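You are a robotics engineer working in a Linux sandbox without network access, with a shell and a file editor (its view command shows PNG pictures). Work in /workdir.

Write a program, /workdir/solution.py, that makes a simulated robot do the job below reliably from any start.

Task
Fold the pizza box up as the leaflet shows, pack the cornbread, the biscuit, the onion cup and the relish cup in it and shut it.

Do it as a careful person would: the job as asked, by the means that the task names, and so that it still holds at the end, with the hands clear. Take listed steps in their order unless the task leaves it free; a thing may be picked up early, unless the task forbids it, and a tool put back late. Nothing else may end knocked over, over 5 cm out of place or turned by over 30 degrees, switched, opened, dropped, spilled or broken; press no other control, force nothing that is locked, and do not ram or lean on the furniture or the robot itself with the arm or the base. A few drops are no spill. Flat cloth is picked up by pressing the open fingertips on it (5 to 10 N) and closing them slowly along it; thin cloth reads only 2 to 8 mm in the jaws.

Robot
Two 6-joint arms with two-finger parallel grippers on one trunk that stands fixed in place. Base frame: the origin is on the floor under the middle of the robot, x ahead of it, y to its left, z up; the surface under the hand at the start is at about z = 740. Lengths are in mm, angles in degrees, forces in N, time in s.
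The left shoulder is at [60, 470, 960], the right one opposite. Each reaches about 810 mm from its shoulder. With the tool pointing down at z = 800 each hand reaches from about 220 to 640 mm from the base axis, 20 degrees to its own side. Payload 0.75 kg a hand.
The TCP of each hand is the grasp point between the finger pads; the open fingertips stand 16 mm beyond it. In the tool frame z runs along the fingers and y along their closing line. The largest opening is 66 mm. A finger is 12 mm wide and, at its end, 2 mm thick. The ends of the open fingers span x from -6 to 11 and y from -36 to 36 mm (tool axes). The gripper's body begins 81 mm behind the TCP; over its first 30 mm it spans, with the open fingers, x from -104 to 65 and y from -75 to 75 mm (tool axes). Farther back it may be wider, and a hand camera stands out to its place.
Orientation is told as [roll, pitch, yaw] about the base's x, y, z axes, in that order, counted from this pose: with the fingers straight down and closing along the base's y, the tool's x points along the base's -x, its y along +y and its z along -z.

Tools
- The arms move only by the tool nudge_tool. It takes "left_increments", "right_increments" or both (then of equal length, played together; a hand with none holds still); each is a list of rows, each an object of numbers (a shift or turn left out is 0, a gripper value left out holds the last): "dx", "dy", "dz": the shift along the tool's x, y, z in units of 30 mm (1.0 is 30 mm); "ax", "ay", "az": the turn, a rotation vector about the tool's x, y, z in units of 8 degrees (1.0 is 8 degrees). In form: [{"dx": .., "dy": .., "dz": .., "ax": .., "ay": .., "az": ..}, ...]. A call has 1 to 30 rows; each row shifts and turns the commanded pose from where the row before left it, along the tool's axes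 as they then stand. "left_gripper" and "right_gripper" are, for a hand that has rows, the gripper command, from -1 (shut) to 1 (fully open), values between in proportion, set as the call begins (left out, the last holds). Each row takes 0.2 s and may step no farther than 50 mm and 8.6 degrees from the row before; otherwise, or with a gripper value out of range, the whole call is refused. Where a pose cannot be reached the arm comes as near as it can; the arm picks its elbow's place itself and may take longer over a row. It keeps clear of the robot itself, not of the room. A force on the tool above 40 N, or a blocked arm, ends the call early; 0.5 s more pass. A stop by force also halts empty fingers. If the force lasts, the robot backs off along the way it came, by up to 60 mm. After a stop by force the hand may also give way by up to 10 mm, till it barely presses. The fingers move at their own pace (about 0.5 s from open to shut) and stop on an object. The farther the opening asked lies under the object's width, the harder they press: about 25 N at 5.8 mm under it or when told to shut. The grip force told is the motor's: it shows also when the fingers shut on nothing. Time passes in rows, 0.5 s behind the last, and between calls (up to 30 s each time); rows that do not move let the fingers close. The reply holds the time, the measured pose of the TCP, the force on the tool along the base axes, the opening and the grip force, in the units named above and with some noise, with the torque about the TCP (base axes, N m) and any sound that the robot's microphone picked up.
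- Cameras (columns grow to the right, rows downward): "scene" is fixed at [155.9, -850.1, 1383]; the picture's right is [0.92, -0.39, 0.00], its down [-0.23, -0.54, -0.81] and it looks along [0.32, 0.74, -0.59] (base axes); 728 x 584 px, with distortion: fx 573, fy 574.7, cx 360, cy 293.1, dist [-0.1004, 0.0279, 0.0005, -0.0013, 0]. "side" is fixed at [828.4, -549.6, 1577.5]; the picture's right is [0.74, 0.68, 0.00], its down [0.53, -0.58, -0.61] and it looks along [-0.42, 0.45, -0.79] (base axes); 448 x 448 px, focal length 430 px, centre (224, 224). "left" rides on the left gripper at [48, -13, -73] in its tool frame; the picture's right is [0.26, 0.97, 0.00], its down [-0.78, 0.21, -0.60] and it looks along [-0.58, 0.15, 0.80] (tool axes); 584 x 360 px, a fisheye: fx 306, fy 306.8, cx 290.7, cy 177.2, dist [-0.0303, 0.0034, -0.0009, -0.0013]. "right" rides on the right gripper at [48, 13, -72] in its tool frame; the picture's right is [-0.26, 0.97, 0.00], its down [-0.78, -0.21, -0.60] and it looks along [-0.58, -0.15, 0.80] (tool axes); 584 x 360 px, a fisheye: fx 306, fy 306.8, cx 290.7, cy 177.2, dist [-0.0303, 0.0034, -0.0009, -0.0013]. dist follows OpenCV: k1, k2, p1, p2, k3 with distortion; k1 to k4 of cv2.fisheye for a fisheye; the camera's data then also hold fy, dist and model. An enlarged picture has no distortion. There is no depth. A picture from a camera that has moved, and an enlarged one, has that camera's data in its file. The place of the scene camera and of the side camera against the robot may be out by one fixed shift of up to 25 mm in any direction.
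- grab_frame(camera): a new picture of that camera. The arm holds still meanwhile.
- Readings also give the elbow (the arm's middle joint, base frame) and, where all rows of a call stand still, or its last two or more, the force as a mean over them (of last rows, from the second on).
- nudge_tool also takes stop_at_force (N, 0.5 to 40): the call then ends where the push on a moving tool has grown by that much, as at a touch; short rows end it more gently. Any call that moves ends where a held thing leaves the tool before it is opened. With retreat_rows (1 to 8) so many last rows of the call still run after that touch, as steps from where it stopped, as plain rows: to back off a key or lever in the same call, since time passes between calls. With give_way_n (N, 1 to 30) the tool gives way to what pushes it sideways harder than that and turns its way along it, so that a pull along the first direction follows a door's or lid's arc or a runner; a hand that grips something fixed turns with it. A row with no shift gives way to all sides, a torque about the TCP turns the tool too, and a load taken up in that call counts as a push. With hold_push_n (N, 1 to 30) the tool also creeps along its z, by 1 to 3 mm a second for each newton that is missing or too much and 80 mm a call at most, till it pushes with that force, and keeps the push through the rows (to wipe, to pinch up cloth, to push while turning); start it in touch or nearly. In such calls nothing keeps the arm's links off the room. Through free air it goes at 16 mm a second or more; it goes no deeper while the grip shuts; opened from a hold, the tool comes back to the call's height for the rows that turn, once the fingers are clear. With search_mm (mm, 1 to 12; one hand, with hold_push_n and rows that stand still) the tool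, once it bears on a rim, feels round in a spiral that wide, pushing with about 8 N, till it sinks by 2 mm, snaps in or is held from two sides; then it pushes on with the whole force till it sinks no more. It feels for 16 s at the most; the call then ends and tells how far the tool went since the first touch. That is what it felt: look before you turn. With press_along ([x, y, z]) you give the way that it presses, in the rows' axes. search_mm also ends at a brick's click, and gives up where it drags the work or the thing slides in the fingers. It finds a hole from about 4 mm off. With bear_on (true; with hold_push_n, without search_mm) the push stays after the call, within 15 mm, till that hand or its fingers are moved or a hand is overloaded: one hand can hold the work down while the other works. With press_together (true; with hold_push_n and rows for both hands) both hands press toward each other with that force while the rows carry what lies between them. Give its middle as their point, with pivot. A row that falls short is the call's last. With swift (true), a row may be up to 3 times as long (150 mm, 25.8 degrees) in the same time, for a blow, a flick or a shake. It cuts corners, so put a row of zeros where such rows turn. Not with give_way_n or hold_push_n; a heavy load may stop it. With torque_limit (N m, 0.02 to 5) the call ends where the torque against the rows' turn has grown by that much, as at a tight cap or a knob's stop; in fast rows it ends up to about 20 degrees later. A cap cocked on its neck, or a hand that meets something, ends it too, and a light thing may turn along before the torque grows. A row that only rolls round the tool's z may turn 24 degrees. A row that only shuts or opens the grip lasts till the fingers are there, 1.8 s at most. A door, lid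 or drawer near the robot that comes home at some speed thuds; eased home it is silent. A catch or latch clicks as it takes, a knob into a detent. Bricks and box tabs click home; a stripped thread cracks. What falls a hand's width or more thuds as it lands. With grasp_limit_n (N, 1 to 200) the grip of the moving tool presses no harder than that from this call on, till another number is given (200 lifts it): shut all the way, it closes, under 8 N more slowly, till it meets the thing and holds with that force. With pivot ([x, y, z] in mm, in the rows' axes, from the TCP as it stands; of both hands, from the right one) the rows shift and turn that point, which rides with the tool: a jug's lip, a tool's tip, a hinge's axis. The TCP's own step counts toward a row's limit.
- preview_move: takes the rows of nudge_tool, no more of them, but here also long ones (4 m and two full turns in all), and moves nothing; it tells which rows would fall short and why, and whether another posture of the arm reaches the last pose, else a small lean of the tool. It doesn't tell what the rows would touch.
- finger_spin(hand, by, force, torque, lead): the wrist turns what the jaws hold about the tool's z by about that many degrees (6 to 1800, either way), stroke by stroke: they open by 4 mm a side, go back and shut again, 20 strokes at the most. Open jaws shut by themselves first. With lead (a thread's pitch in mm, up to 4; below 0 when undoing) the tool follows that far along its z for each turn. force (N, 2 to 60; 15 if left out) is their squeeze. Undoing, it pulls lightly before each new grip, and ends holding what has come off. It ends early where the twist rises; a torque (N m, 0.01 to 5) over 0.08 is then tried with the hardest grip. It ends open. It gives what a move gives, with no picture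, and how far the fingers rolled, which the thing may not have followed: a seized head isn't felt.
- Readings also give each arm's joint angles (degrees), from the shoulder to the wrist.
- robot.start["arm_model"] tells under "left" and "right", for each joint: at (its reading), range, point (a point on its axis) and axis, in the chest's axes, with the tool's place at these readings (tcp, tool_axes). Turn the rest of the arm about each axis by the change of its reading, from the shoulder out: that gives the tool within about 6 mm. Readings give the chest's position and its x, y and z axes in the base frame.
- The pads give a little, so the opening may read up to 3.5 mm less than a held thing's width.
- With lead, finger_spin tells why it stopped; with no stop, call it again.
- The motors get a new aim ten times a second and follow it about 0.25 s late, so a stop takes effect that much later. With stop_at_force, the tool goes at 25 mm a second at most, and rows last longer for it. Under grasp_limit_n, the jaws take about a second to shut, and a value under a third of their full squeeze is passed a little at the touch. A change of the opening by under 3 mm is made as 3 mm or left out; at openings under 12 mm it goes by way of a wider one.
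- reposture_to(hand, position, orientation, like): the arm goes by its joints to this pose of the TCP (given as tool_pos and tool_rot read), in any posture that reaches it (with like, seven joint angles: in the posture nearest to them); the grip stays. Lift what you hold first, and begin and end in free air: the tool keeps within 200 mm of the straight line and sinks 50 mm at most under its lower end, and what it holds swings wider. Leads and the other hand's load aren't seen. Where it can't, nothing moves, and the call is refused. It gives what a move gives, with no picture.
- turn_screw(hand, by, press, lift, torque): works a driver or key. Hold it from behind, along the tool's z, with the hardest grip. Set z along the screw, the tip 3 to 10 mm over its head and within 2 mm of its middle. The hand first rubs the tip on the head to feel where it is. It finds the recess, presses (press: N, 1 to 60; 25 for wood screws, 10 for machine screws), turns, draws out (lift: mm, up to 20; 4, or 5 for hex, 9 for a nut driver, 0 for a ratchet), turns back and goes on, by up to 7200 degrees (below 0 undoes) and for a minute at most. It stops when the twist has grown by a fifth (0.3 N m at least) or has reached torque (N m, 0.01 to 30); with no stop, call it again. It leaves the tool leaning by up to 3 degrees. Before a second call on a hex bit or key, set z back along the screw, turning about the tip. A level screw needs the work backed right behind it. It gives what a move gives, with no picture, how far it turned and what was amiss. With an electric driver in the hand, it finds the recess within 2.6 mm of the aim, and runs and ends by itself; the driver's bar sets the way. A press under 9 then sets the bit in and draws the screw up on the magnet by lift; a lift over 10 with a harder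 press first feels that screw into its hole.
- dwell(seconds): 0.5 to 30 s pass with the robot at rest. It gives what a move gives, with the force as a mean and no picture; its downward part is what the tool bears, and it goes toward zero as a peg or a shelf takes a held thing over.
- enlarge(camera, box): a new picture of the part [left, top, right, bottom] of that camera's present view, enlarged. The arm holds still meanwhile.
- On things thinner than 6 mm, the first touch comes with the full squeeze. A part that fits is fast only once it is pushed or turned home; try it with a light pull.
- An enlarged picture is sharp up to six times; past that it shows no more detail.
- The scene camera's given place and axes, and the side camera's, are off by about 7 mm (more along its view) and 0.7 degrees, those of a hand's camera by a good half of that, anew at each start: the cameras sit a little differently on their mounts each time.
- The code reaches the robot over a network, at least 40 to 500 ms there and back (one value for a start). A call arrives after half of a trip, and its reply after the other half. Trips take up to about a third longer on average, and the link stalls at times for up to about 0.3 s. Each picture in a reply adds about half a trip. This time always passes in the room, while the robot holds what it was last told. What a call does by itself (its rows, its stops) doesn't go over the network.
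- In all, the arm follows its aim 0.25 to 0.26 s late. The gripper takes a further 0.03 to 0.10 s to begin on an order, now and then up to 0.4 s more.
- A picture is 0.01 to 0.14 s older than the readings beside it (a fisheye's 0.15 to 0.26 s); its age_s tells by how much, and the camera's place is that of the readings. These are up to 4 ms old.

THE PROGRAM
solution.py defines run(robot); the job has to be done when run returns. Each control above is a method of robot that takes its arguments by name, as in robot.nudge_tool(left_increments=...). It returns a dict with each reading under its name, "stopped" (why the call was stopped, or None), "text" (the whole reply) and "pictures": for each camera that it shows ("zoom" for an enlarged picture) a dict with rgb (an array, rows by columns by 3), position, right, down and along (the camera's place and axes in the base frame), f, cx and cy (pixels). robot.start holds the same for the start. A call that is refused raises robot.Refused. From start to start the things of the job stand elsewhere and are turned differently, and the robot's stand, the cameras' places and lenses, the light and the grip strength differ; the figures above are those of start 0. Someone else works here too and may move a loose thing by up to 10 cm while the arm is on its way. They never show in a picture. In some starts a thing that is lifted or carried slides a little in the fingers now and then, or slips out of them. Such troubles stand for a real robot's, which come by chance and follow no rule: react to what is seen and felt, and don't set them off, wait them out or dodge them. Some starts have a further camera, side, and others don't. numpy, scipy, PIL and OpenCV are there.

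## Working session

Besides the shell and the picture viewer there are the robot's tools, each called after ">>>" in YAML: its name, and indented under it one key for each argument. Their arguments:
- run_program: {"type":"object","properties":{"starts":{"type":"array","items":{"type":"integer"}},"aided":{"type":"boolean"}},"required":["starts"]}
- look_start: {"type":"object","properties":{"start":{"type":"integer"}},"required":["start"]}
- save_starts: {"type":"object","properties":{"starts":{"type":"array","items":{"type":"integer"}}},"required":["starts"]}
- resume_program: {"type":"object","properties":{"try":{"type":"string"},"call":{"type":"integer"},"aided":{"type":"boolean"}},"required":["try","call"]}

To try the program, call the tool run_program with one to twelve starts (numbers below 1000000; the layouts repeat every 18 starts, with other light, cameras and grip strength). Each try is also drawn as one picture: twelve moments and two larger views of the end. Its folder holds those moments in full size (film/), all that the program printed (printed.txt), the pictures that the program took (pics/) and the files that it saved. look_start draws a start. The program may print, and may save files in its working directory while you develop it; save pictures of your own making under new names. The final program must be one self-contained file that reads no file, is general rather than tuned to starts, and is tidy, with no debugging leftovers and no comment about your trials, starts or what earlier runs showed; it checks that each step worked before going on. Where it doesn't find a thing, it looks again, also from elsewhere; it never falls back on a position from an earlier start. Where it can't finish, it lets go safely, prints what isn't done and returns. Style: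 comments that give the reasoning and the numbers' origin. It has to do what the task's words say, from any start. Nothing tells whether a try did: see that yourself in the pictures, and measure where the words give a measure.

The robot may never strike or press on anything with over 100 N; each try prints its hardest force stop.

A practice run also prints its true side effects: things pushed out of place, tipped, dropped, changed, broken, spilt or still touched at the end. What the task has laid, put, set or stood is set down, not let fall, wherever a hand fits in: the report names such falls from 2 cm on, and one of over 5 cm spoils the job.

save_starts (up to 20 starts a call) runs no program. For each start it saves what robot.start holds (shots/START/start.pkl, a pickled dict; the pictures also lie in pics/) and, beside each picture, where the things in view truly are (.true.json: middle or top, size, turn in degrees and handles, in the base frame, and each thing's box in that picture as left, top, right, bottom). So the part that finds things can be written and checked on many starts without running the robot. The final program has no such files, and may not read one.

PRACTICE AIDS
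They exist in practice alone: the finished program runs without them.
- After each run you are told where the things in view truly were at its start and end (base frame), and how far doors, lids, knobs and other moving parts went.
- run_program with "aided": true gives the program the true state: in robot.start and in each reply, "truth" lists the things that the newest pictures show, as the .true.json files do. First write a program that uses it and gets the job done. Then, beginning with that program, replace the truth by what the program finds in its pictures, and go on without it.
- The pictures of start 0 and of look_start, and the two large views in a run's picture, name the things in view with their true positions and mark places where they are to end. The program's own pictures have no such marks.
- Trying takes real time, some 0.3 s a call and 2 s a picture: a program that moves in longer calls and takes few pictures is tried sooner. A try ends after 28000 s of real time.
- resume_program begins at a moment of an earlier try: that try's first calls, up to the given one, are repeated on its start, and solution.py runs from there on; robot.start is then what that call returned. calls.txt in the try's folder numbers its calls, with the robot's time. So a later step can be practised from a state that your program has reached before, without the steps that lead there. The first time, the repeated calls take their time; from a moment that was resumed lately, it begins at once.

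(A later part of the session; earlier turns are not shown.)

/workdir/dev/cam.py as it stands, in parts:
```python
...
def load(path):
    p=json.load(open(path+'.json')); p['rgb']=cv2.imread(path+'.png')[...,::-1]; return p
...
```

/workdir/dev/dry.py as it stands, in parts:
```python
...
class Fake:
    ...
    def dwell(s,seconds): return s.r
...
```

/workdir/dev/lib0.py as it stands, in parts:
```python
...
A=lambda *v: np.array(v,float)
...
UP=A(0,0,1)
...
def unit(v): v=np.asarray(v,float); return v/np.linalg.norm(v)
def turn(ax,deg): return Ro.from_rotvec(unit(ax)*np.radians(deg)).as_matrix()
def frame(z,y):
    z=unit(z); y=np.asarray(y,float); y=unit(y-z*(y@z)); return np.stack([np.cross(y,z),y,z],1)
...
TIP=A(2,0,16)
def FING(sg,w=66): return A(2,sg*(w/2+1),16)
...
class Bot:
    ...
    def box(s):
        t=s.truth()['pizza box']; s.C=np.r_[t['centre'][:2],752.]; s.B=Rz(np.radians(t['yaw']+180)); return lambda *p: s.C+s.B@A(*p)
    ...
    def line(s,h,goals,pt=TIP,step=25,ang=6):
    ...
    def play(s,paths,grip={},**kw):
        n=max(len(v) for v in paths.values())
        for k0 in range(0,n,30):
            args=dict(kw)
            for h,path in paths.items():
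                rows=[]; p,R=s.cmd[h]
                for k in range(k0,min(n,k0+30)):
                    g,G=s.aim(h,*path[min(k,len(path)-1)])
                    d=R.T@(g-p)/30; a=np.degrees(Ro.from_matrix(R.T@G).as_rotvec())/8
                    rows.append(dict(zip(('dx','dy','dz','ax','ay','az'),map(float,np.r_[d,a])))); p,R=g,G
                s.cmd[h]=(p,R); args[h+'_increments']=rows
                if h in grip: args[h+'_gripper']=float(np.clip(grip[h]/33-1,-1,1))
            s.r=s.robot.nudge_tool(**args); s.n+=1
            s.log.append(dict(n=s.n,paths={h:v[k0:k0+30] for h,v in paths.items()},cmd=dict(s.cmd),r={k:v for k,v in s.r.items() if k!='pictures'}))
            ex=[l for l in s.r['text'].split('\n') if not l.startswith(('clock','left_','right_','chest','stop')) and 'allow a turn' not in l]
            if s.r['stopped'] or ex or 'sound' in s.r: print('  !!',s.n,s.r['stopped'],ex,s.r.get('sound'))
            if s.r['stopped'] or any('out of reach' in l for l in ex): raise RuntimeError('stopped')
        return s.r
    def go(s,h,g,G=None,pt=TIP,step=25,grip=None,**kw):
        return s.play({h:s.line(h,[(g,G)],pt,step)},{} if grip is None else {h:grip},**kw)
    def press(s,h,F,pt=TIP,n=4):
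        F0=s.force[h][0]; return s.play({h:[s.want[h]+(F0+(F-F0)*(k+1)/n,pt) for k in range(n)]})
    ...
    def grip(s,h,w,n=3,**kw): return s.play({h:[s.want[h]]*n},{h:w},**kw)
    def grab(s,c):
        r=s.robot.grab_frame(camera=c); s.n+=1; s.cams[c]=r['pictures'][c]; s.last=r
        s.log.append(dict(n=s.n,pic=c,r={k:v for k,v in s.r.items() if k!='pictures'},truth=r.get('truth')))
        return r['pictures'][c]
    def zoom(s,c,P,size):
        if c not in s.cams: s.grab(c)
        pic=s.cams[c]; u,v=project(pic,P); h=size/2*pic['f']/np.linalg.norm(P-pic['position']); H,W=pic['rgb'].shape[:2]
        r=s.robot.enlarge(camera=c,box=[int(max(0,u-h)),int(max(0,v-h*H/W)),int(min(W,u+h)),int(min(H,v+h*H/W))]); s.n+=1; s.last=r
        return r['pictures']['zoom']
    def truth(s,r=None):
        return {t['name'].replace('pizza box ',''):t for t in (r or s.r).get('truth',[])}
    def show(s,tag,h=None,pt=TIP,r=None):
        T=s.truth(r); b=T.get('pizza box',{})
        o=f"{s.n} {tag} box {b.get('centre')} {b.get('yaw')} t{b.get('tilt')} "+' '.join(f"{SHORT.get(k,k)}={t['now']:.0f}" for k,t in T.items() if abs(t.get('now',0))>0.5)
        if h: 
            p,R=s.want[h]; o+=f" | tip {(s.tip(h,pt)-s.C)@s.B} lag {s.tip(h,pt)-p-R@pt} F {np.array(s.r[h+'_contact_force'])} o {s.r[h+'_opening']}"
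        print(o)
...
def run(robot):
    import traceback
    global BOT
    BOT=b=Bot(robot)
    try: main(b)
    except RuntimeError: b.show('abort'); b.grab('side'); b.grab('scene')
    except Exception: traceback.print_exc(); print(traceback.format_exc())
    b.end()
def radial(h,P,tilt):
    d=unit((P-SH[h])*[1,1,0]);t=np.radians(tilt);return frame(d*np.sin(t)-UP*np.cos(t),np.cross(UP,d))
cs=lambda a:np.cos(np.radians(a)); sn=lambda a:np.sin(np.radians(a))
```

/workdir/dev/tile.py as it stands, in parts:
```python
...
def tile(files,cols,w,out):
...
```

```bash
cd /workdir && cat dev/e5.py && cat dev/dry.py && cat dev/body.py && cat dev/tile.py && cat dev/p.sh
```

```text
def main(b):
    W=b.box();h='right'
    b.go(h,W(0,-80,80),frame(-UP,A(0,1,0)));b.go(h,W(0,-80,4),step=10);b.press(h,-UP*10);b.go(h,W(-45,-80,4),step=6);b.show('drag',h);b.press(h,0*UP);b.go(h,W(-45,-80,80));b.grab('scene')
    W=b.box();f=FING(-1);y=40
    R=turn(A(0,1,0),0)@frame(A(0,sn(25),-cs(25)),A(-1,0,0))
    b.go(h,W(152,y,60),R,f)
    P=W(-10,60,3)
    b.go('left',P+UP*50,radial('left',P,36),grip=66)
    b.go('left',P+UP*10,step=10);b.go('left',P+UP*4,step=2);b.press('left',-UP*20);W=b.box()
    for F in (5,9,13):
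        b.go(h,W(152,y,12),pt=f);b.go(h,W(151,y,3),pt=f,step=3);b.go(h,W(145,y,2),pt=f,step=2);b.press(h,A(-F,0,0),f);b.show(F,h,f)
        if F==5:b.zoom('side',W(145,y,20),200)
        path=[]
        for a in np.arange(4,41,4):
            u=A(cs(a),0,sn(a));G=turn(A(0,1,0),a*.4)@R
            path.append((W(91.5,y,2)+54*u-G@f,G,-F*u,f))
        b.play({h:path});b.show('lift',h,f);b.zoom('side',W(145,y,20),200)
        ok=b.truth()['left side']['now']>10
        b.press(h,0*UP,f);b.go(h,W(160,y,50),R,pt=f);b.grab('scene');b.grip(h,66,1);b.show('off');W=b.box()
        if ok: break
    b.go(h,W(100,-100,100),pt=f)
    b.press('left',0*UP);b.go('left',P+UP*30)
    f=FING(1);y=-70
    b.go(h,W(-150,y,60),frame(A(sn(20),0,-cs(20)),A(-1,0,0)),f)
    P=W(40,65,3)
    b.go('left',P+UP*30,radial('left',P,36),grip=66)
    b.go('left',P+UP*10,step=10);b.go('left',P+UP*4,step=2);b.press('left',-UP*16);W=b.box()
    b.go(h,W(-150,y,-9),pt=f,step=10);b.go(h,W(-134,y,-8),pt=f,step=5);b.show('under',h,f)
    arc=lambda a:(W(-91.5-44*cs(a)-3*sn(a),y,44*sn(a)-8*max(0,cs(a))),None)
    last=0
    for a in (50,10,105,40,105,40,125,60,145,70,160,80):
        b.play({h:b.line(h,[arc(x) for x in np.linspace(last,a,9)[1:]],f,10)});b.show(a,h,f)
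        if last==40 and a==105: b.robot.dwell(seconds=30)
        last=a
import sys,json,os;sys.path.insert(0,'/workdir/dev')
from lib0 import *
n=sys.argv[1] if len(sys.argv)>1 else '0'
from body import *
from scipy.spatial import cKDTree
BODY={h:body(h) for h in SH};WID={h:66 for h in SH}
_=np.array([[x,y,z] for x in(-17,17) for y in(-75,0,75) for z in(-72,-100)]+[[62,y,-78] for y in(-20,20)]+[[x,y,z] for x in(-60,-104) for y in(-22,22) for z in(-95,-135)]+[[0,0,-140],[0,0,-200]],float)
class Fake:
    class Refused(Exception): pass
    def __init__(s):
        s.start=pickle.load(open(f'/workdir/shots/{n}/start.pkl','rb'));s.start['truth']=json.load(open(f'/workdir/shots/{n}/pics/000_scene.true.json'))['things']
        s.r=dict(s.start);s.c={};s.n=0
        for h in SH: q=ik(h,np.array(s.r[h+'_tool_pos']),rot(s.r[h+'_tool_rot']));s.c[h]=fk(h,q-sag(h,q))
    def nudge_tool(s,**k):
        s.n+=1;s.r=dict(s.r);msg=set()
        for h in SH:
            if h+'_gripper' in k: WID[h]=33*(k[h+'_gripper']+1)
            for row in k.get(h+'_increments',[]):
                p,R=s.c[h];d=30*A(*[row.get(a,0) for a in('dx','dy','dz')]);w=8*A(*[row.get(a,0) for a in('ax','ay','az')])
                if np.linalg.norm(d)>50 or np.linalg.norm(w)>8.6: msg.add('STEP '+h)
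                s.c[h]=(p+R@d,R@Ro.from_rotvec(np.radians(w)).as_matrix());q=ik(h,*s.c[h]);D=np.degrees(q)
                if D[1]>81 or D[2]<3 or D[4]>125 or D[4]<5 or abs(D[5])>174 or abs(D[3])>174: lim=D.round();msg.add('LIMIT '+h)
                p,R=fk(h,q+sag(h,q));s.r[h+'_tool_pos']=list(p);s.r[h+'_tool_rot']=list(Ro.from_matrix(R@R0).as_euler('xyz',degrees=True))
                Q=p+np.vstack([BODY[h],fingers(WID[h])])@R.T
                if Q[:len(BODY[h]),2].min()<735: msg.add('BODYLOW '+h)
                if ((Q[:,0]<192)&(Q[:,2]<842)).any(): msg.add('PLATFORM '+h)
        Wn=g['BOT'].want;a,b=[Wn[h][0]+np.vstack([BODY[h],fingers(WID[h])])@Wn[h][1].T for h in SH];d=cKDTree(a).query(b)[0].min()
        if d<20: msg.add('CLOSE %d'%d)
        if msg: sys.stderr.write(f"{s.n} {msg} {lim if any('LIM' in m for m in msg) else ''}\n")
        return s.r
    def grab_frame(s,camera): s.n+=1;return s.r
    def dwell(s,seconds): return s.r
    def enlarge(s,camera,box): s.n+=1;return dict(s.r,pictures={'zoom':s.r['pictures'][camera]})
src=open('/workdir/solution.py').read();os.chdir('/tmp');g={}
import io,contextlib
with contextlib.redirect_stdout(io.StringIO()): exec(src,g);g['run'](Fake())
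print('dry ok')
import numpy as np
def blk(x0,x1,y0,y1,z0,z1,s=9):
    g=np.stack(np.meshgrid(*[np.linspace(a,b,max(2,int(abs(b-a)/s)+1)) for a,b in((x0,x1),(y0,y1),(z0,z1))],indexing='ij'),-1)
    m=np.ones(g.shape[:3],bool);m[1:-1,1:-1,1:-1]=0;return g[m]
def body(h):
    c=13 if h=='right' else -13
    return np.vstack([blk(-20,20,-75,75,-72,-102),blk(-25,35,-30,30,-100,-140),blk(-108,-60,-22,22,-94,-140),blk(-60,-25,-12,12,-115,-135),blk(40,64,c-10,c+10,-68,-92),blk(-25,25,-28,28,-140,-220)])
def fingers(w):
    o=[]
    for d in np.arange(0,84,6):
        hw=min(5+.325*d,28);y0=.096*d;y1=min(1.7+.445*d,27)
        o+=[[2+x,sg*(w/2+y),16-d] for x in np.linspace(-hw,hw,5) for y in(y0,y1) for sg in(1,-1)]
    return np.array(o)
import sys,cv2,numpy as np,glob,os
def tile(files,cols,w,out):
    ims=[]
    for f in files:
        im=cv2.imread(f) if isinstance(f,str) else f
        im=cv2.resize(im,(w,int(im.shape[0]*w/im.shape[1])),interpolation=cv2.INTER_AREA)
        if isinstance(f,str): cv2.putText(im,os.path.basename(f)[:-4],(3,16),0,.5,(0,255,255),1)
        ims.append(im)
    rows=[]
    for k in range(0,len(ims),cols):
        r=ims[k:k+cols];h=max(i.shape[0] for i in r)
        r=[np.pad(i,((0,h-i.shape[0]),(0,0),(0,0))) for i in r]+[np.zeros((h,w,3),np.uint8)]*(cols-len(r))
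        rows.append(np.hstack(r))
    cv2.imwrite(out,np.vstack(rows))
if __name__=='__main__':
    d=sys.argv[1]
    d=sorted(glob.glob('runs/*'))[-1] if d=='-' else sorted(glob.glob(f'runs/{d}*'))[0]
    fs=sorted(glob.glob(d+'/pics/*.png'))
    sel=sys.argv[4:]
    fs=[f for s in sel for f in fs if s in os.path.basename(f)] if sel else [f for f in fs if '000_' not in f]
    tile(fs,int(sys.argv[2]),int(sys.argv[3]),'pics/t.png')
d=$(ls -d /workdir/runs/* | tail -1); grep -v '^$' $d/printed.txt
```

View /workdir/start0/pics/000_scene.png

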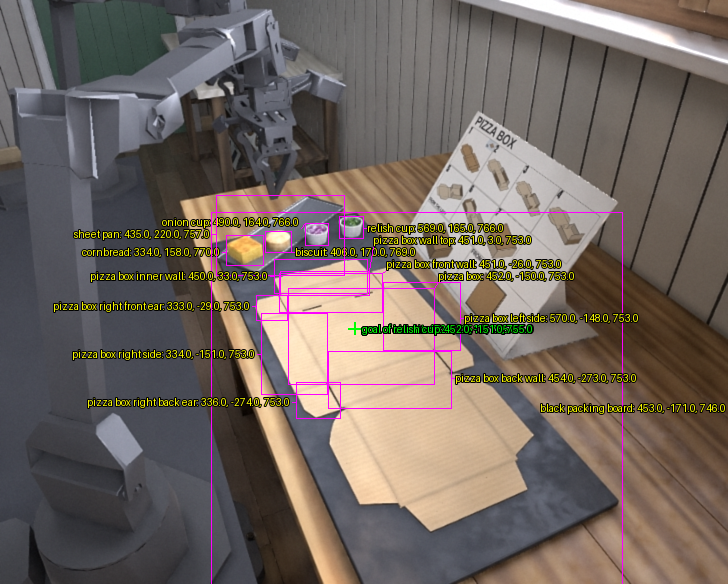

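```bash
cd /workdir
cat dev/cam.py | head -30; python3 - <<'E'
import json,glob,numpy as np
for n in range(18):
    T={}
    for f in glob.glob(f'shots/{n}/pics/*.true.json'):
        for t in json.load(open(f))['things']: T[t['name']]=t
    b=T['pizza box'];bd=T['black packing board'];p=T.get('sheet pan')
    if n==0: print(list(T)); print(T['pizza box right side'],T['pizza box inner wall'],T['pizza box right front ear'],T['pizza box lid'],T['pizza box right lid wing'])
    c=np.array(b['centre'][:2])
    print(n,c,round(b['yaw'],1),'board',bd['centre'][:2],bd['yaw'],'pan',(np.array(p['centre'][:2])-c,p['yaw']) if p else None,[tuple(int(v) for v in np.array(T[k]['centre'][:2])-c) for k in('cornbread','biscuit','onion cup','relish cup')])
E
```

```text
import numpy as np,cv2,json
def load(path):
    p=json.load(open(path+'.json')); p['rgb']=cv2.imread(path+'.png')[...,::-1]; return p
def project(pic,P):
    P=np.asarray(P,float); R=np.array([pic['right'],pic['down'],pic['along']],float)
    q=(P-np.asarray(pic['position'],float))@R.T
    z=np.maximum(q[...,2],1e-6); x=q[...,0]/z; y=q[...,1]/z
    d=pic.get('dist')
    if d is not None and pic.get('model')=='fisheye':
        r=np.hypot(q[...,0],q[...,1])+1e-9; t=np.arctan2(r,q[...,2]); t2=t*t
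        td=t*(1+t2*(d[0]+t2*(d[1]+t2*(d[2]+t2*d[3])))); x=q[...,0]/r*td; y=q[...,1]/r*td
    elif d is not None:
        r2=x*x+y*y; k=1+r2*(d[0]+r2*(d[1]+r2*d[4]))
        x,y=x*k+2*d[2]*x*y+d[3]*(r2+2*x*x),y*k+d[2]*(r2+2*y*y)+2*d[3]*x*y
    return np.stack([pic['f']*x+pic['cx'],pic.get('fy',pic['f'])*y+pic['cy']],-1)
['pizza box', 'cornbread', 'pizza box inside', 'biscuit', 'onion cup', 'relish cup', 'sheet pan', 'pizza box right side', 'pizza box right front ear', 'black packing board', 'pizza box front wall', 'pizza box right back ear', 'pizza box inner wall', 'pizza box wall top', 'pizza box back wall', 'pizza box left side']Traceback (most recent call last):
  File "<stdin>", line 7, in <module>
KeyError: 'pizza box lid'
```

```bash
cd /workdir && python3 - <<'E'
import sys;sys.path.insert(0,'dev')
from tile import tile
tile([f'shots/{n}/pics/000_{c}.png' for n in (12,4,9) for c in('scene','side')],2,560,'pics/t.png')
E
```

```text
(no output)
```

View /workdir/pics/t.png

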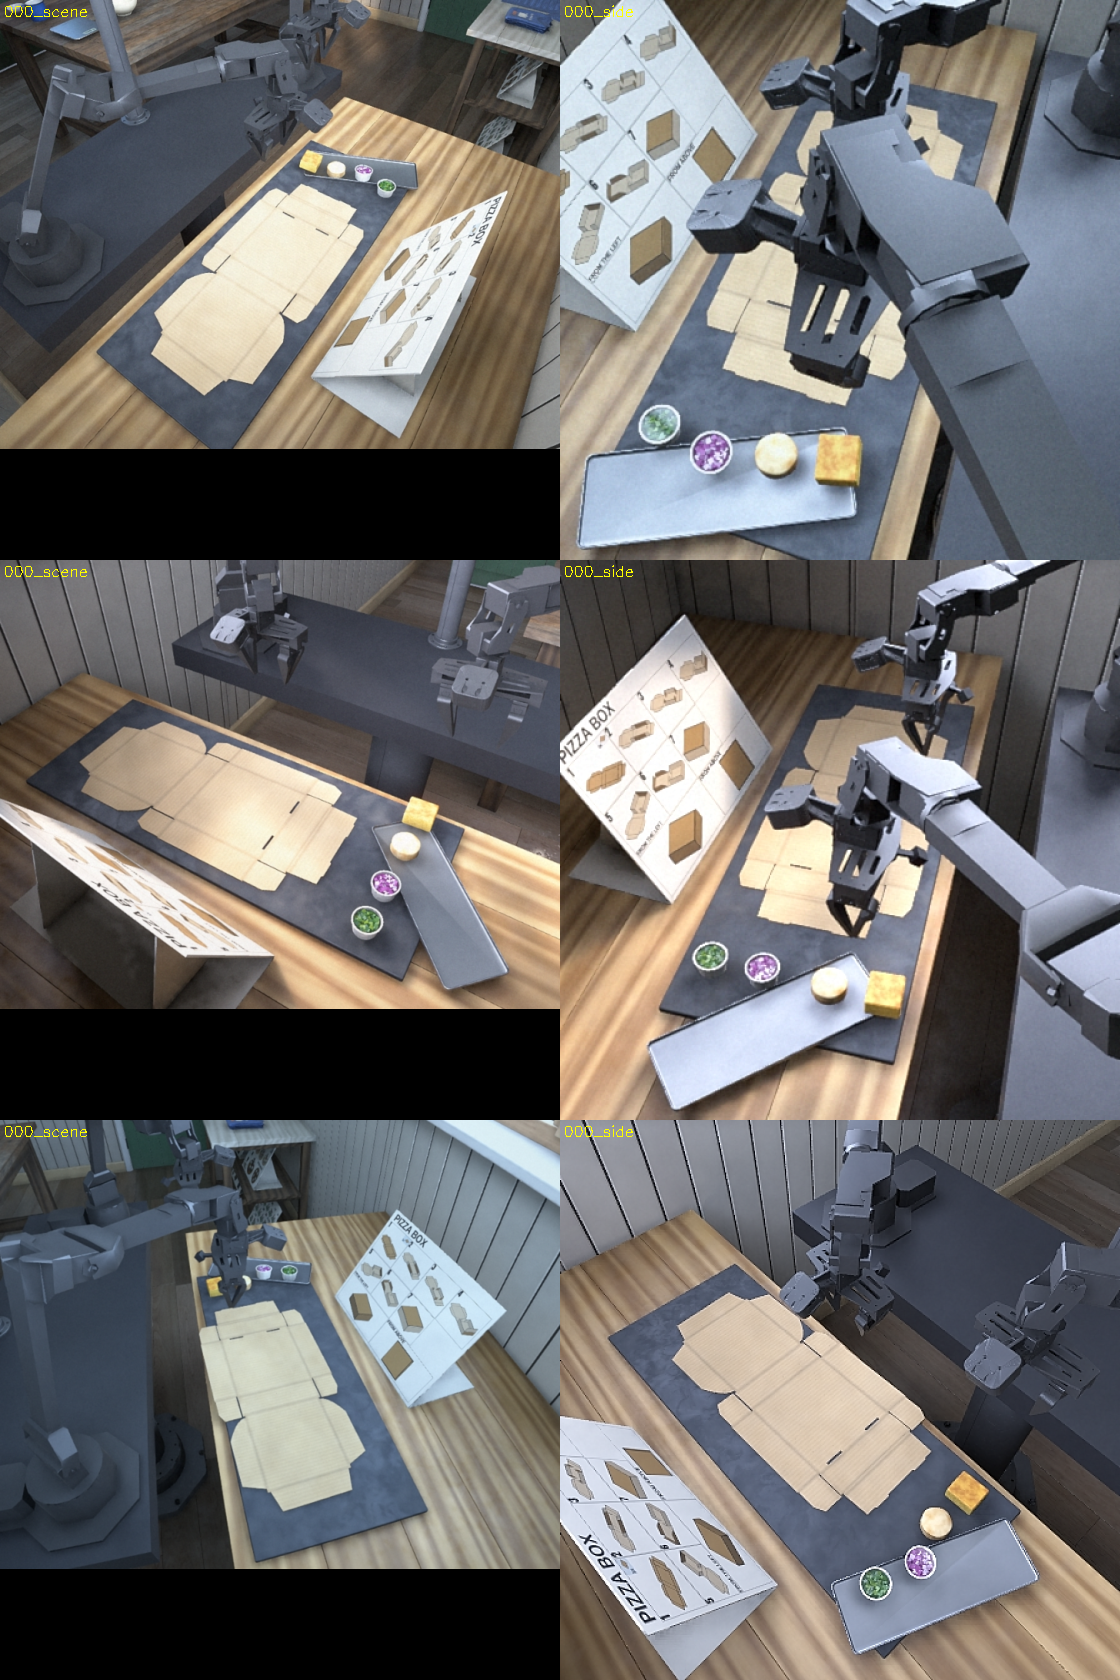

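```bash
cd /workdir; python3 - <<'E'
import json,glob,numpy as np
for n in range(18):
    T={}
    for f in glob.glob(f'shots/{n}/pics/*.true.json'):
        for t in json.load(open(f))['things']: T[t['name']]=t
    b=T['pizza box'];bd=T['black packing board'];p=T.get('sheet pan')
    if n==0: print(T['pizza box right side'],T['pizza box inner wall'],T['pizza box right front ear'],b)
    c=np.array(b['centre'][:2])
    print(n,c,round(b['yaw'],1),'board',bd['centre'][:2],bd['yaw'],'pan',(np.array(p['centre'][:2])-c,p['yaw']) if p else None,[tuple(int(v) for v in np.array(T[k]['centre'][:2])-c) for k in('cornbread','biscuit','onion cup','relish cup')])
E
```

```text
{'name': 'pizza box right side', 'centre': [334.0, -151.0, 753.0], 'moves': 'turns', 'axis': [-0.01, 1.0, 0.0], 'pivot': [361.0, -151.0, 753.0], 'now': 0.0, 'shut_open': [90.0, 0.0], 'box': [-24, -93, 116, 43]} {'name': 'pizza box inner wall', 'centre': [450.0, 33.0, 753.0], 'handles': [[450.0, 51.0, 753.0]], 'moves': 'turns', 'axis': [1.0, 0.01, 0.0], 'pivot': [451.0, 7.0, 753.0], 'now': 0.0, 'shut_open': [90.0, 0.0], 'box': [98, -18, 167, 110]} {'name': 'pizza box right front ear', 'centre': [333.0, -29.0, 753.0], 'handles': [[337.0, -6.0, 753.0]], 'moves': 'turns', 'axis': [1.0, 0.01, 0.0], 'pivot': [333.0, -58.0, 753.0], 'now': -0.0, 'shut_open': [90.0, 0.0], 'box': [64, -66, 137, 6]} {'name': 'pizza box', 'centre': [452.0, -150.0, 753.0], 'size': [183.0, 193.0, 3.0], 'yaw': -179.0, 'tilt': 0, 'foot_top_z': [752.0, 755.0], 'box': [-39, -65, 124, 139]}
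0 [ 452. -150.] -179.0 board [453.0, -171.0] -89.0 pan (array([-17., 370.]), 126.0) [(-118, 308), (-46, 320), (38, 314), (117, 315)]
1 [438. -76.] 180.0 board [437.0, -98.0] -90.0 pan None [(-115, 312), (-41, 317), (43, 313), (122, 312)]
2 [ 446. -103.] -179.0 board [446.0, -125.0] -89.0 pan (array([ 23., 406.]), 69.0) [(-125, 311), (-45, 312), (34, 314), (115, 320)]
3 [ 449. -138.] 180.0 board [449.0, -160.0] -90.0 pan None [(-121, 312), (-40, 317), (42, 313), (121, 313)]
4 [ 494. -171.] -179.0 board [494.0, -193.0] -89.0 pan (array([ -1., 389.]), -46.0) [(-143, 311), (-63, 312), (36, 314), (115, 315)]
5 [495. -56.] -180.0 board [495.0, -78.0] -90.0 pan None [(-117, 312), (-40, 313), (39, 314), (114, 341)]
6 [ 449. -159.] 179.0 board [448.0, -181.0] -91.0 pan (array([ 13., 355.]), 81.0) [(-116, 309), (-34, 316), (48, 343), (123, 312)]
7 [ 445. -137.] 179.0 board [445.0, -159.0] -91.0 pan None [(-114, 314), (-34, 314), (43, 316), (124, 312)]
8 [441. -55.] 179.0 board [441.0, -77.0] -91.0 pan (array([-15., 330.]), -92.0) [(-115, 314), (-42, 300), (35, 309), (112, 324)]
9 [ 450. -177.] -176.0 board [495.0, -208.0] -89.0 pan None [(-82, 301), (-2, 303), (70, 330), (145, 309)]
10 [447. -79.] 179.0 board [447.0, -100.0] -91.0 pan (array([  7., 314.]), -91.0) [(-111, 316), (-31, 314), (48, 313), (127, 311)]
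11 [494. -31.] 179.0 board [493.0, -53.0] -91.0 pan (array([  5., 313.]), -91.0) [(-113, 315), (-33, 314), (46, 312), (125, 311)]
12 [ 408. -102.] 180.0 board [408.0, -124.0] -90.0 pan None [(-103, 285), (-29, 301), (44, 324), (120, 311)]
13 [ 444. -143.] -180.0 board [444.0, -165.0] -90.0 pan (array([-22., 342.]), -84.0) [(-118, 312), (-39, 317), (38, 337), (89, 313)]
14 [ 441. -165.] 179.0 board [440.0, -187.0] -91.0 pan (array([ 19., 379.]), 50.0) [(-113, 315), (-33, 314), (47, 333), (124, 330)]
15 [448. -87.] 179.0 board [447.0, -109.0] -91.0 pan (array([-13., 332.]), 75.0) [(-108, 320), (-31, 314), (45, 313), (95, 319)]
16 [447. -47.] -179.0 board [447.0, -69.0] -89.0 pan (array([ 36., 372.]), -119.0) [(-123, 311), (-43, 313), (38, 318), (115, 315)]
17 [ 440. -195.] -180.0 board [440.0, -217.0] -90.0 pan (array([-22., 383.]), 79.0) [(-121, 311), (-41, 332), (43, 359), (110, 332)]
```

```bash
cd /workdir && cat > dev/e6.py <<'E'
def hold(b,x,y,F=16,tilt=30):
    W=b.box();P=W(x,y,3)
    b.go('left',P+UP*40,radial('left',P,tilt),grip=66)
    b.go('left',P+UP*10,step=10);b.go('left',P+UP*4,step=2);b.press('left',-UP*F)
def unhold(b,up=40,h='left'):
    b.press(h,0*UP);p,R=b.want[h];b.go(h,p+R@TIP+UP*up)
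def main(b):
    W=b.box();h='right'
    b.go(h,W(0,-80,80),frame(-UP,A(0,1,0)));b.go(h,W(0,-80,4),step=10);b.press(h,-UP*10);b.go(h,W(-45,-80,4),step=6);b.show('drag',h)
    for k in range(3):
        d=b.truth()['pizza box']['centre'][0]-400
        if d<2: break
        p,R=b.want[h];b.go(h,p+R@TIP-A(d,0,0),step=6);b.show('drag',h)
    unhold(b,60,h)
    W=b.box();f=FING(-1);y=-50
    z=unit(A(-.45,.45,-.77));R=frame(z,np.cross(A(0,1,0),z))
    b.go(h,W(155,y,60),R,f);b.go(h,W(155,y,5),R,f,step=10)
    P=W(-138,70,3)
    b.go('left',P+UP*50,frame(A(0,-sn(12),-cs(12)),A(0,1,0)),grip=0)
    b.go('left',P+UP*2,step=10);b.show('touch','left');b.go('left',P-UP*3,step=2);b.press('left',-UP*6);b.show('seesaw','left');b.grab('side');b.grab('scene')
    b.go(h,W(128,y,5),R,f,step=6);b.show('under',h,f)
    unhold(b,60);b.show('released',h,f);b.grab('side')
    hold(b,10,55);b.show('held',h,f);b.grab('side');W=b.box()
    arc=lambda a:(W(91.5+40*cs(a)+3*sn(a),y,40*sn(a)+2),None)
    last=10
    for a,t in ((50,0),(90,0),(130,0),(40,0),(130,30),(40,0),(130,60),(40,0),(130,120),(40,0)):
        b.play({h:b.line(h,[arc(x) for x in np.linspace(last,a,9)[1:]],f,10)});b.show(a,h,f)
        for k in range(t//30): b.r=b.robot.dwell(seconds=30);b.n+=1;b.show('dwell',h,f)
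        last=a
    b.grab('side')
E
cat dev/lib0.py dev/e6.py > solution.py; python3 dev/dry.py
```

```text
dry ok7 {'PLATFORM right'} 
8 {'PLATFORM right'} 
10 {'LIMIT right'} [ 16.  85.   1.  37. 110. -59.]
11 {'LIMIT right'} [ 16.  90.   1.  36. 106. -62.]
18 {'LIMIT right'} [ 16.  90.   1.  37. 106. -61.]
27 {'LIMIT right'} [ 17.  86.   1.  37. 108. -59.]
28 {'LIMIT right'} [ 17.  84.   7.  37. 106. -61.]
30 {'LIMIT right'} [ 16.  88.   1.  37. 107. -60.]
31 {'LIMIT right'} [ 17.  86.   1.  37. 108. -59.]
32 {'LIMIT right'} [ 16.  88.   1.  37. 107. -60.]
33 {'LIMIT right'} [ 17.  86.   1.  37. 108. -59.]
34 {'LIMIT right'} [ 16.  88.   1.  37. 107. -60.]
35 {'LIMIT right'} [ 17.  86.   1.  37. 108. -59.]
36 {'LIMIT right'} [ 16.  88.   1.  37. 107. -60.]
```

```bash
cd /workdir && python3 - <<'E'
s=open('dev/dry.py').read()
s=s.replace("        s.r=dict(s.start);s.c={}","""        if len(sys.argv)>2:
            for t in s.start['truth']:
                if t['name']=='pizza box': t['centre'][:2]=map(float,sys.argv[2:4])
        s.r=dict(s.start);s.c={}""")
open('dev/dry.py','w').write(s)
E
sed -i 's/z=unit(A(-.45,.45,-.77))/z=unit(A(-.33,.64,-.69))/; s/f=FING(-1);y=-50/f=FING(-1);y=-60/' dev/e6.py; cat dev/lib0.py dev/e6.py > solution.py; python3 dev/dry.py 0 400 -150
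```

```text
dry ok
```

>>> run_program:
  starts: [0]
  aided: true

```text
start 0: the program ran to its end; ended at 279 s after 43 calls; force stops 0; side effects: pz box is still touched; picture: runs/015_start0/film.png
truly, at the start (base frame, mm): pizza box middle [452.0, -150.0, 753.0], turned -179.0 degrees; cornbread middle [334.0, 158.0, 770.0], turned -68.0 degrees; pizza box inside top [452.0, -151.0, 755.0], turned -179.0 degrees; biscuit middle [406.0, 170.0, 769.0], turned 103.0 degrees; onion cup middle [490.0, 164.0, 766.0], turned 91.0 degrees; relish cup middle [569.0, 165.0, 766.0], turned 91.0 degrees; sheet pan middle [435.0, 220.0, 757.0], turned 126.0 degrees; pizza box right side middle [334.0, -151.0, 753.0], turned to 0.0 degrees (shut 90.0, open 0.0); pizza box right front ear middle [333.0, -29.0, 753.0], turned to -0.0 degrees (shut 90.0, open 0.0); black packing board middle [453.0, -171.0, 746.0], turned -89.0 degrees; pizza box front wall middle [451.0, -26.0, 753.0], turned to -0.0 degrees (shut 90.0, open 0.0); pizza box right back ear middle [336.0, -274.0, 753.0], turned to 0.0 degrees (shut 90.0, open 0.0); pizza box inner wall middle [450.0, 33.0, 753.0], turned to 0.0 degrees (shut 90.0, open 0.0); pizza box wall top middle [451.0, 3.0, 753.0], turned to -0.0 degrees (shut 90.0, open 0.0); pizza box back wall middle [454.0, -273.0, 753.0], turned to -0.0 degrees (shut 90.0, open 0.0); pizza box left side middle [570.0, -148.0, 753.0], turned to 0.0 degrees (shut 90.0, open 0.0)
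truly, at the end (base frame, mm): pizza box middle [375.0, -155.0, 753.0], turned 176.0 degrees; cornbread middle [334.0, 159.0, 770.0], turned -68.0 degrees; pizza box inside top [375.0, -157.0, 755.0], turned 176.0 degrees; biscuit middle [406.0, 170.0, 769.0], turned 103.0 degrees; onion cup middle [490.0, 164.0, 766.0], turned 91.0 degrees; relish cup middle [569.0, 165.0, 766.0], turned 91.0 degrees; pizza box front wall middle [384.0, -32.0, 753.0], turned to 0.0 degrees (shut 90.0, open 0.0); pizza box left back ear middle [484.0, -286.0, 754.0], turned to -0.0 degrees (shut 90.0, open 0.0); pizza box left side middle [493.0, -164.0, 754.0], turned to 0.4 degrees (shut 90.0, open 0.0); black packing board middle [453.0, -171.0, 746.0], turned -89.0 degrees; pizza box wall top middle [386.0, -2.0, 754.0], turned to 0.0 degrees (shut 90.0, open 0.0); pizza box inner wall middle [388.0, 27.0, 754.0], turned to 0.0 degrees (shut 90.0, open 0.0); pizza box back wall middle [366.0, -278.0, 753.0], turned to 0.0 degrees (shut 90.0, open 0.0); pizza box left front ear middle [501.0, -41.0, 754.0], turned to -0.0 degrees (shut 90.0, open 0.0); pizza box right front ear middle [266.0, -24.0, 754.0], turned to 0.9 degrees (shut 90.0, open 0.0); pizza box right side middle [257.0, -147.0, 753.0], turned to 0.0 degrees (shut 90.0, open 0.0)
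truly, parts that move: pizza box right side turns from 90 (shut) to 0 (open) degrees: 0 at the start, -9.3 to 0 on the way, 0 at the end; pizza box right front ear turns from 90 (shut) to 0 (open) degrees: -0 at the start, -0 to 1 on the way, 0.9 at the end; pizza box front wall turns from 90 (shut) to 0 (open) degrees: -0 at the start, -0 to -0 on the way, 0 at the end; pizza box right back ear turns from 90 (shut) to 0 (open) degrees: 0 at the start, 0 to 0 on the way, 0 at the end; pizza box inner wall turns from 90 (shut) to 0 (open) degrees: 0 at the start, 0 to 0 on the way, 0 at the end; pizza box wall top turns from 90 (shut) to 0 (open) degrees: -0 at the start, -0 to -0 on the way, 0 at the end; pizza box back wall turns from 90 (shut) to 0 (open) degrees: -0 at the start, -0.9 to -0 on the way, 0 at the end; pizza box left side turns from 90 (shut) to 0 (open) degrees: 0 at the start, 0 to 0.5 on the way, 0.4 at the end
```

```bash
cd /workdir && sh dev/p.sh; python3 dev/tile.py - 3 420
```

```text
4 drag box [421.0, -154.0, 753.0] -180.0 t0  | tip [-41.4 -85.3   4.2] lag [ 3.7 -5.2  0.2] F [9.  3.3 4.9] o 65.9
5 drag box [404.0, -153.0, 753.0] -180.0 t0  | tip [-62.7 -84.6   4.2] lag [ 3.4 -4.9  0.2] F [8.3 2.7 4.8] o 66.0
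6 drag box [401.0, -153.0, 753.0] -180.0 t0  | tip [-66.5 -84.5   4.3] lag [ 3.6 -4.8  0.3] F [9.4 3.8 4.9] o 66.0
12 touch box [399.0, -153.0, 753.0] -180.0 t0  | tip [-138.    71.6    3.8] lag [ 0.   1.6 -1.2] F [ 0.  -0.6  3.7] o 0.0
14 seesaw box [397.0, -153.0, 770.0] -180.0 t6 nfe=1 ns=-7 bw=-1 | tip [-138.2   71.1   -0.6] lag [-0.2  1.1 -0.6] F [ 1.7 -3.7 11.3] o 0.0
17 under box [396.0, -153.0, 772.0] -180.0 t7 nfe=1 ns=-9 bw=-1 | tip [128.6 -59.7   6.1] lag [0.6 0.3 1.1] F [12.   2.4 -1.7] o 65.8
19 released box [379.0, -155.0, 754.0] 178.0 t0 nfe=1 ns=-1 | tip [128.3 -59.6   6.2] lag [0.3 0.4 1.2] F [10.2  1.8 -2.5] o 65.8
24 held box [380.0, -156.0, 753.0] 178.0 t0 nfe=1 | tip [149.7 -52.2   6.2] lag [-0.2  0.6  1.2] F [ 7.6  0.8 -2. ] o 66.0
26 50 box [375.0, -156.0, 753.0] 176.0 t0 nfe=1 | tip [117.1 -61.1  27.9] lag [-2.5 -1.  -4.8] F [12.   1.7 -5.3] o 66.0
27 90 box [375.0, -156.0, 753.0] 176.0 t0 nfe=1 | tip [ 92.  -61.6  40.1] lag [-2.5 -1.5 -1.9] F [ 9.8  1.9 -3.8] o 66.0
28 130 box [375.0, -156.0, 753.0] 176.0 t0 nfe=1 | tip [ 65.9 -61.1  31. ] lag [-2.2 -1.  -1.6] F [ 9.5  2.  -4.6] o 66.0
29 40 box [375.0, -156.0, 753.0] 176.0 t0 nfe=1 | tip [122.5 -59.3  27.6] lag [-1.6  0.8 -0.1] F [-11.4  -1.8   3.6] o 66.0
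30 130 box [375.0, -156.0, 753.0] 176.0 t0 nfe=1 | tip [ 66.3 -61.8  30.8] lag [-1.8 -1.8 -1.8] F [ 9.1  1.8 -4.8] o 66.0
31 dwell box [375.0, -156.0, 753.0] 176.0 t0 nfe=1 | tip [ 64.6 -61.2  32.9] lag [-3.6 -1.1  0.2] F [ 3.4  1.  -2.2] o 66.0
32 40 box [375.0, -156.0, 753.0] 176.0 t0 nfe=1 | tip [121.6 -59.8  26.7] lag [-2.5  0.3 -1. ] F [-11.7  -1.8   2. ] o 66.0
33 130 box [375.0, -156.0, 753.0] 176.0 t0 nfe=1 | tip [ 66.7 -61.6  30.1] lag [-1.5 -1.6 -2.5] F [ 9.3  1.7 -5.4] o 66.0
34 dwell box [375.0, -156.0, 753.0] 176.0 t0 nfe=1 | tip [ 65.  -60.5  32.4] lag [-3.1 -0.4 -0.3] F [ 3.   0.5 -2.4] o 66.0
35 dwell box [375.0, -156.0, 753.0] 176.0 t0 nfe=1 | tip [ 65.2 -59.7  34.1] lag [-2.9  0.4  1.5] F [ 1.2 -0.1 -1.4] o 66.0
36 40 box [375.0, -156.0, 753.0] 176.0 t0 nfe=1 | tip [121.5 -57.8  26.9] lag [-2.5  2.3 -0.8] F [-11.4  -2.4   2.3] o 66.0
37 130 box [375.0, -156.0, 753.0] 176.0 t0 nfe=1 | tip [ 66.1 -61.1  31.4] lag [-2.1 -1.  -1.2] F [10.   1.8 -4.2] o 66.0
38 dwell box [375.0, -155.0, 753.0] 176.0 t0 nfe=1 | tip [ 64.9 -60.   33.5] lag [-3.2  0.1  0.9] F [ 2.8  1.2 -1.7] o 66.0
39 dwell box [375.0, -155.0, 753.0] 176.0 t0 nfe=1 | tip [ 64.3 -59.8  35.2] lag [-3.8  0.4  2.5] F [ 1.8  0.5 -1.6] o 66.0
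40 dwell box [375.0, -155.0, 753.0] 176.0 t0 nfe=1 | tip [ 64.6 -59.5  36. ] lag [-3.5  0.7  3.3] F [ 0.1  0.4 -0.6] o 66.0
41 dwell box [375.0, -155.0, 753.0] 176.0 t0 nfe=1 | tip [ 64.8 -59.3  36.4] lag [-3.2  0.8  3.7] F [ 0.5 -0.2  0. ] o 66.0
42 40 box [375.0, -155.0, 753.0] 176.0 t0 nfe=1 | tip [122.1 -58.9  27.4] lag [-1.9  1.2 -0.3] F [-10.2  -1.3   2.3] o 66.0
```

View /workdir/pics/t.png

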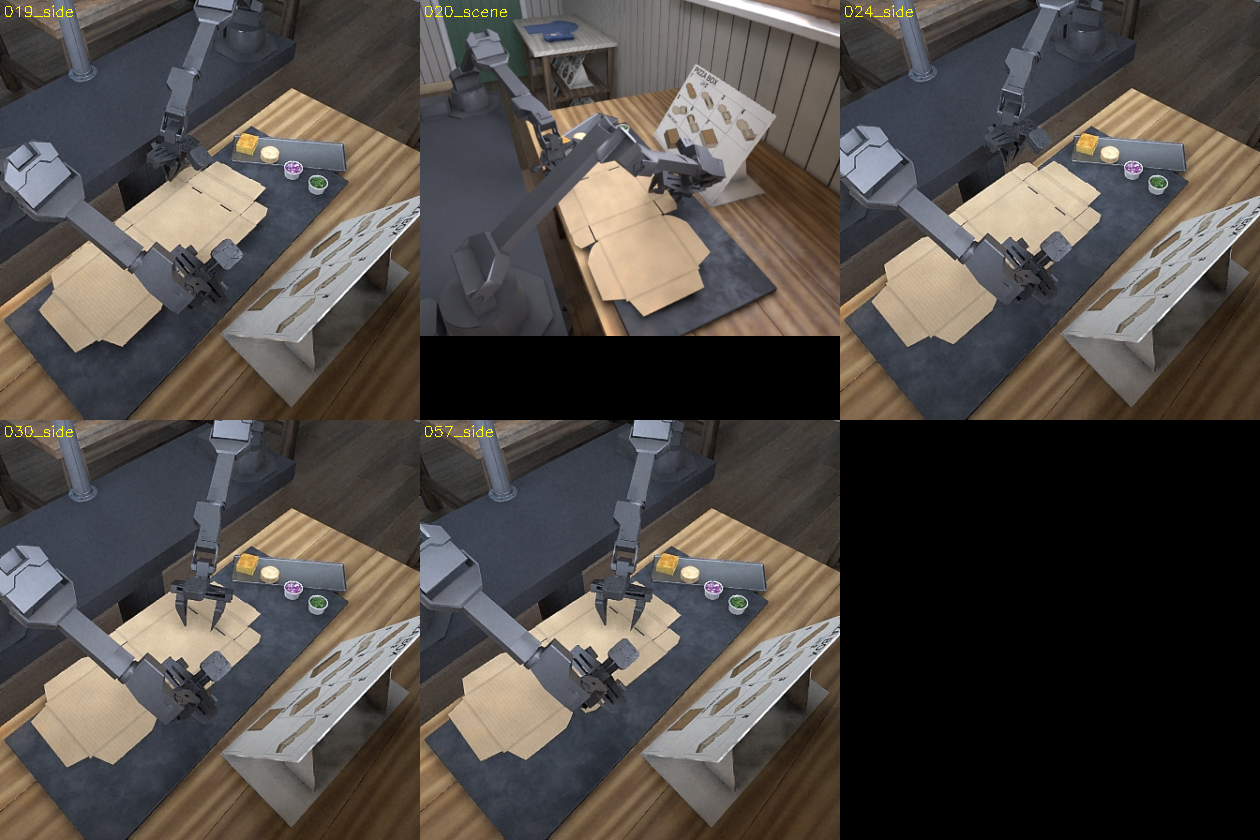

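```bash
cd /workdir
python3 - <<'E'
s=open('dev/lib0.py').read()
s=s.replace("s.log.append(dict(n=s.n,paths={h:v[k0:k0+30] for h,v in paths.items()},cmd=dict(s.cmd),","s.log.append(dict(n=s.n,paths={h:v[k0:k0+30] for h,v in paths.items()},cmd=dict(s.cmd),st=pickle.dumps((s.cmd,s.want,s.lead,s.force)),")
s=s.replace("    BOT=b=Bot(robot)\n","    BOT=b=Bot(robot)\n    if 'STATE' in globals(): b.cmd,b.want,b.lead,b.force=pickle.loads(STATE); b.n=CALL\n")
s+='''
def hold(b,x,y,F=16,tilt=30,h='left',w=66):
    W=b.box();P=W(x,y,3)
    b.go(h,P+UP*70,radial(h,P,tilt),grip=w)
    b.go(h,P+UP*10,step=12);b.go(h,P+UP*4,step=2);b.press(h,-UP*F)
def unhold(b,up=40,h='left'):
    b.press(h,0*UP);p,R=b.want[h];b.go(h,p+R@TIP+UP*up)
def dwell(b,t):
    while t>0: b.r=b.robot.dwell(seconds=min(t,30));b.n+=1;t-=30
X,Y=A(1,0,0),A(0,1,0)
'''
open('dev/lib0.py','w').write(s)
open('dev/build.py','w').write('''import sys,glob,pickle
s=open('/workdir/dev/lib0.py').read()+open(f'/workdir/dev/{sys.argv[1]}.py').read()
if len(sys.argv)>2:
    L=pickle.load(open(glob.glob(f'/workdir/runs/{sys.argv[2]}*/log.pkl')[0],'rb'));c=int(sys.argv[3])
    s+='\\nCALL=%d\\nSTATE=%r\\n'%(c,[l for l in L if 'st' in l and l['n']<=c][-1]['st'])
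open('/workdir/solution.py','w').write(s)
''')
E
cat > dev/e6.py <<'E'
def main(b):
    W=b.box();h='right'
    b.go(h,W(0,-80,80),frame(-UP,A(0,1,0)));b.go(h,W(0,-80,4),step=10);b.press(h,-UP*10);b.go(h,W(-45,-80,4),step=6);b.show('drag',h)
    for k in range(3):
        d=b.truth()['pizza box']['centre'][0]-400
        if d<2: break
        p,R=b.want[h];b.go(h,p+R@TIP-A(d,0,0),step=6);b.show('drag',h)
    unhold(b,60,h)
    W=b.box();f=FING(-1);y=-60
    z=unit(A(-.33,.64,-.69));R=frame(z,np.cross(A(0,1,0),z))
    b.go(h,W(155,y,60),R,f);b.go(h,W(150,y,22),R,f,step=10)
    P=W(-138,70,3)
    b.go('left',P+UP*50,frame(A(0,-sn(12),-cs(12)),A(0,1,0)),grip=0)
    b.go('left',P+UP*2,step=10);b.show('touch','left');b.go('left',P-UP*5,step=2);b.press('left',-UP*7);b.show('seesaw','left')
    b.go(h,W(130,y,22),R,f,step=6);b.show('under',h,f);b.zoom('scene',W(120,y,50),260);b.grab('side')
    b.grip(h,0);b.show('pinch',h);b.zoom('scene',W(120,y,50),260);b.grab('side')
    unhold(b,100);b.show('released',h)
    p,R=b.want[h];piv=np.array(b.truth()['left side']['pivot']);piv[1]=p[1];pt=R.T@(piv-p);print('pt',pt)
    for a,t in ((90,0),(130,0),(70,0),(130,30),(75,0),(130,60),(80,0),(130,120),(85,0)):
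        G=turn(Y,-(a-64.4))@R
        b.go(h,W(100,y,5),G,pt,grip=0);b.show(a,h)
        if t: dwell(b,t);b.show('dwell',h)
        if a<90: b.grip(h,40);b.show('open',h);b.grip(h,0)
        if a==130 and t==0: b.zoom('scene',W(90,y,50),260);b.grab('side')
    b.grab('side')
E
python3 dev/build.py e6; python3 dev/dry.py 0 400 -150
```

```text
dry ok22 {'BODYLOW right', 'LIMIT right'} [  22.   46.  109.  111.   31. -178.]
25 {'LIMIT right'} [ 22.  45. 108. 113.  31. 180.]
28 {'BODYLOW right', 'LIMIT right'} [ 22.  46. 109. 113.  31. 180.]
29 {'LIMIT right'} [  22.   45.  108.  112.   31. -180.]
32 {'BODYLOW right', 'LIMIT right'} [  22.   46.  109.  113.   31. -180.]
33 {'LIMIT right'} [  22.   45.  108.  112.   31. -179.]
36 {'BODYLOW right', 'LIMIT right'} [  22.   46.  109.  112.   31. -179.]
37 {'LIMIT right'} [  22.   45.  108.  111.   31. -179.]
```

>>> run_program:
  starts: [0]
  aided: true

```text
start 0: the program ran to its end; ended at 39 s after 26 calls; force stops 0; side effects: none; picture: runs/016_start0/film.png
truly, at the start (base frame, mm): pizza box middle [452.0, -150.0, 753.0], turned -179.0 degrees; cornbread middle [334.0, 158.0, 770.0], turned -68.0 degrees; pizza box inside top [452.0, -151.0, 755.0], turned -179.0 degrees; biscuit middle [406.0, 170.0, 769.0], turned 103.0 degrees; onion cup middle [490.0, 164.0, 766.0], turned 91.0 degrees; relish cup middle [569.0, 165.0, 766.0], turned 91.0 degrees; sheet pan middle [435.0, 220.0, 757.0], turned 126.0 degrees; pizza box right side middle [334.0, -151.0, 753.0], turned to 0.0 degrees (shut 90.0, open 0.0); pizza box right front ear middle [333.0, -29.0, 753.0], turned to -0.0 degrees (shut 90.0, open 0.0); black packing board middle [453.0, -171.0, 746.0], turned -89.0 degrees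; pizza box front wall middle [451.0, -26.0, 753.0], turned to -0.0 degrees (shut 90.0, open 0.0); pizza box right back ear middle [336.0, -274.0, 753.0], turned to 0.0 degrees (shut 90.0, open 0.0); pizza box inner wall middle [450.0, 33.0, 753.0], turned to 0.0 degrees (shut 90.0, open 0.0); pizza box wall top middle [451.0, 3.0, 753.0], turned to -0.0 degrees (shut 90.0, open 0.0); pizza box back wall middle [454.0, -273.0, 753.0], turned to -0.0 degrees (shut 90.0, open 0.0); pizza box left side middle [570.0, -148.0, 753.0], turned to 0.0 degrees (shut 90.0, open 0.0)
truly, at the end (base frame, mm): pizza box middle [399.0, -153.0, 754.0], turned 180.0 degrees; cornbread middle [334.0, 158.0, 770.0], turned -68.0 degrees; pizza box inside top [399.0, -155.0, 755.0], turned 180.0 degrees; biscuit middle [406.0, 170.0, 769.0], turned 103.0 degrees; onion cup middle [490.0, 164.0, 766.0], turned 91.0 degrees; relish cup middle [569.0, 165.0, 766.0], turned 91.0 degrees; black packing board middle [453.0, -171.0, 746.0], turned -89.0 degrees; pizza box left side middle [517.0, -154.0, 754.0], turned to -0.2 degrees (shut 90.0, open 0.0); pizza box left back ear middle [516.0, -276.0, 754.0], turned to -0.1 degrees (shut 90.0, open 0.0); pizza box back wall middle [398.0, -276.0, 754.0], turned to -0.2 degrees (shut 90.0, open 0.0); pizza box right front ear middle [281.0, -30.0, 754.0], turned to 0.9 degrees (shut 90.0, open 0.0); pizza box right side middle [281.0, -152.0, 753.0], turned to -0.9 degrees (shut 90.0, open 0.0); pizza box front wall middle [399.0, -30.0, 754.0], turned to -0.2 degrees (shut 90.0, open 0.0); pizza box wall top middle [399.0, 0.0, 754.0], turned to -0.0 degrees (shut 90.0, open 0.0); pizza box left front ear middle [517.0, -31.0, 754.0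], turned to -0.1 degrees (shut 90.0, open 0.0); pizza box left lid wing middle [505.0, -398.0, 754.0], turned to 0.0 degrees (shut 90.0, open 0.0)
truly, parts that move: pizza box right side turns from 90 (shut) to 0 (open) degrees: 0 at the start, -9.2 to 0 on the way, -0.9 at the end; pizza box right front ear turns from 90 (shut) to 0 (open) degrees: -0 at the start, -0 to 0.9 on the way, 0.9 at the end; pizza box front wall turns from 90 (shut) to 0 (open) degrees: -0 at the start, -0.2 to -0 on the way, -0.2 at the end; pizza box right back ear turns from 90 (shut) to 0 (open) degrees: 0 at the start, 0 to 0 on the way, 0 at the end; pizza box inner wall turns from 90 (shut) to 0 (open) degrees: 0 at the start, 0 to 0 on the way, -0 at the end; pizza box wall top turns from 90 (shut) to 0 (open) degrees: -0 at the start, -0 to -0 on the way, -0 at the end; pizza box back wall turns from 90 (shut) to 0 (open) degrees: -0 at the start, -0.9 to -0 on the way, -0.2 at the end; pizza box left side turns from 90 (shut) to 0 (open) degrees: 0 at the start, -0.2 to 0 on the way, -0.2 at the end
```

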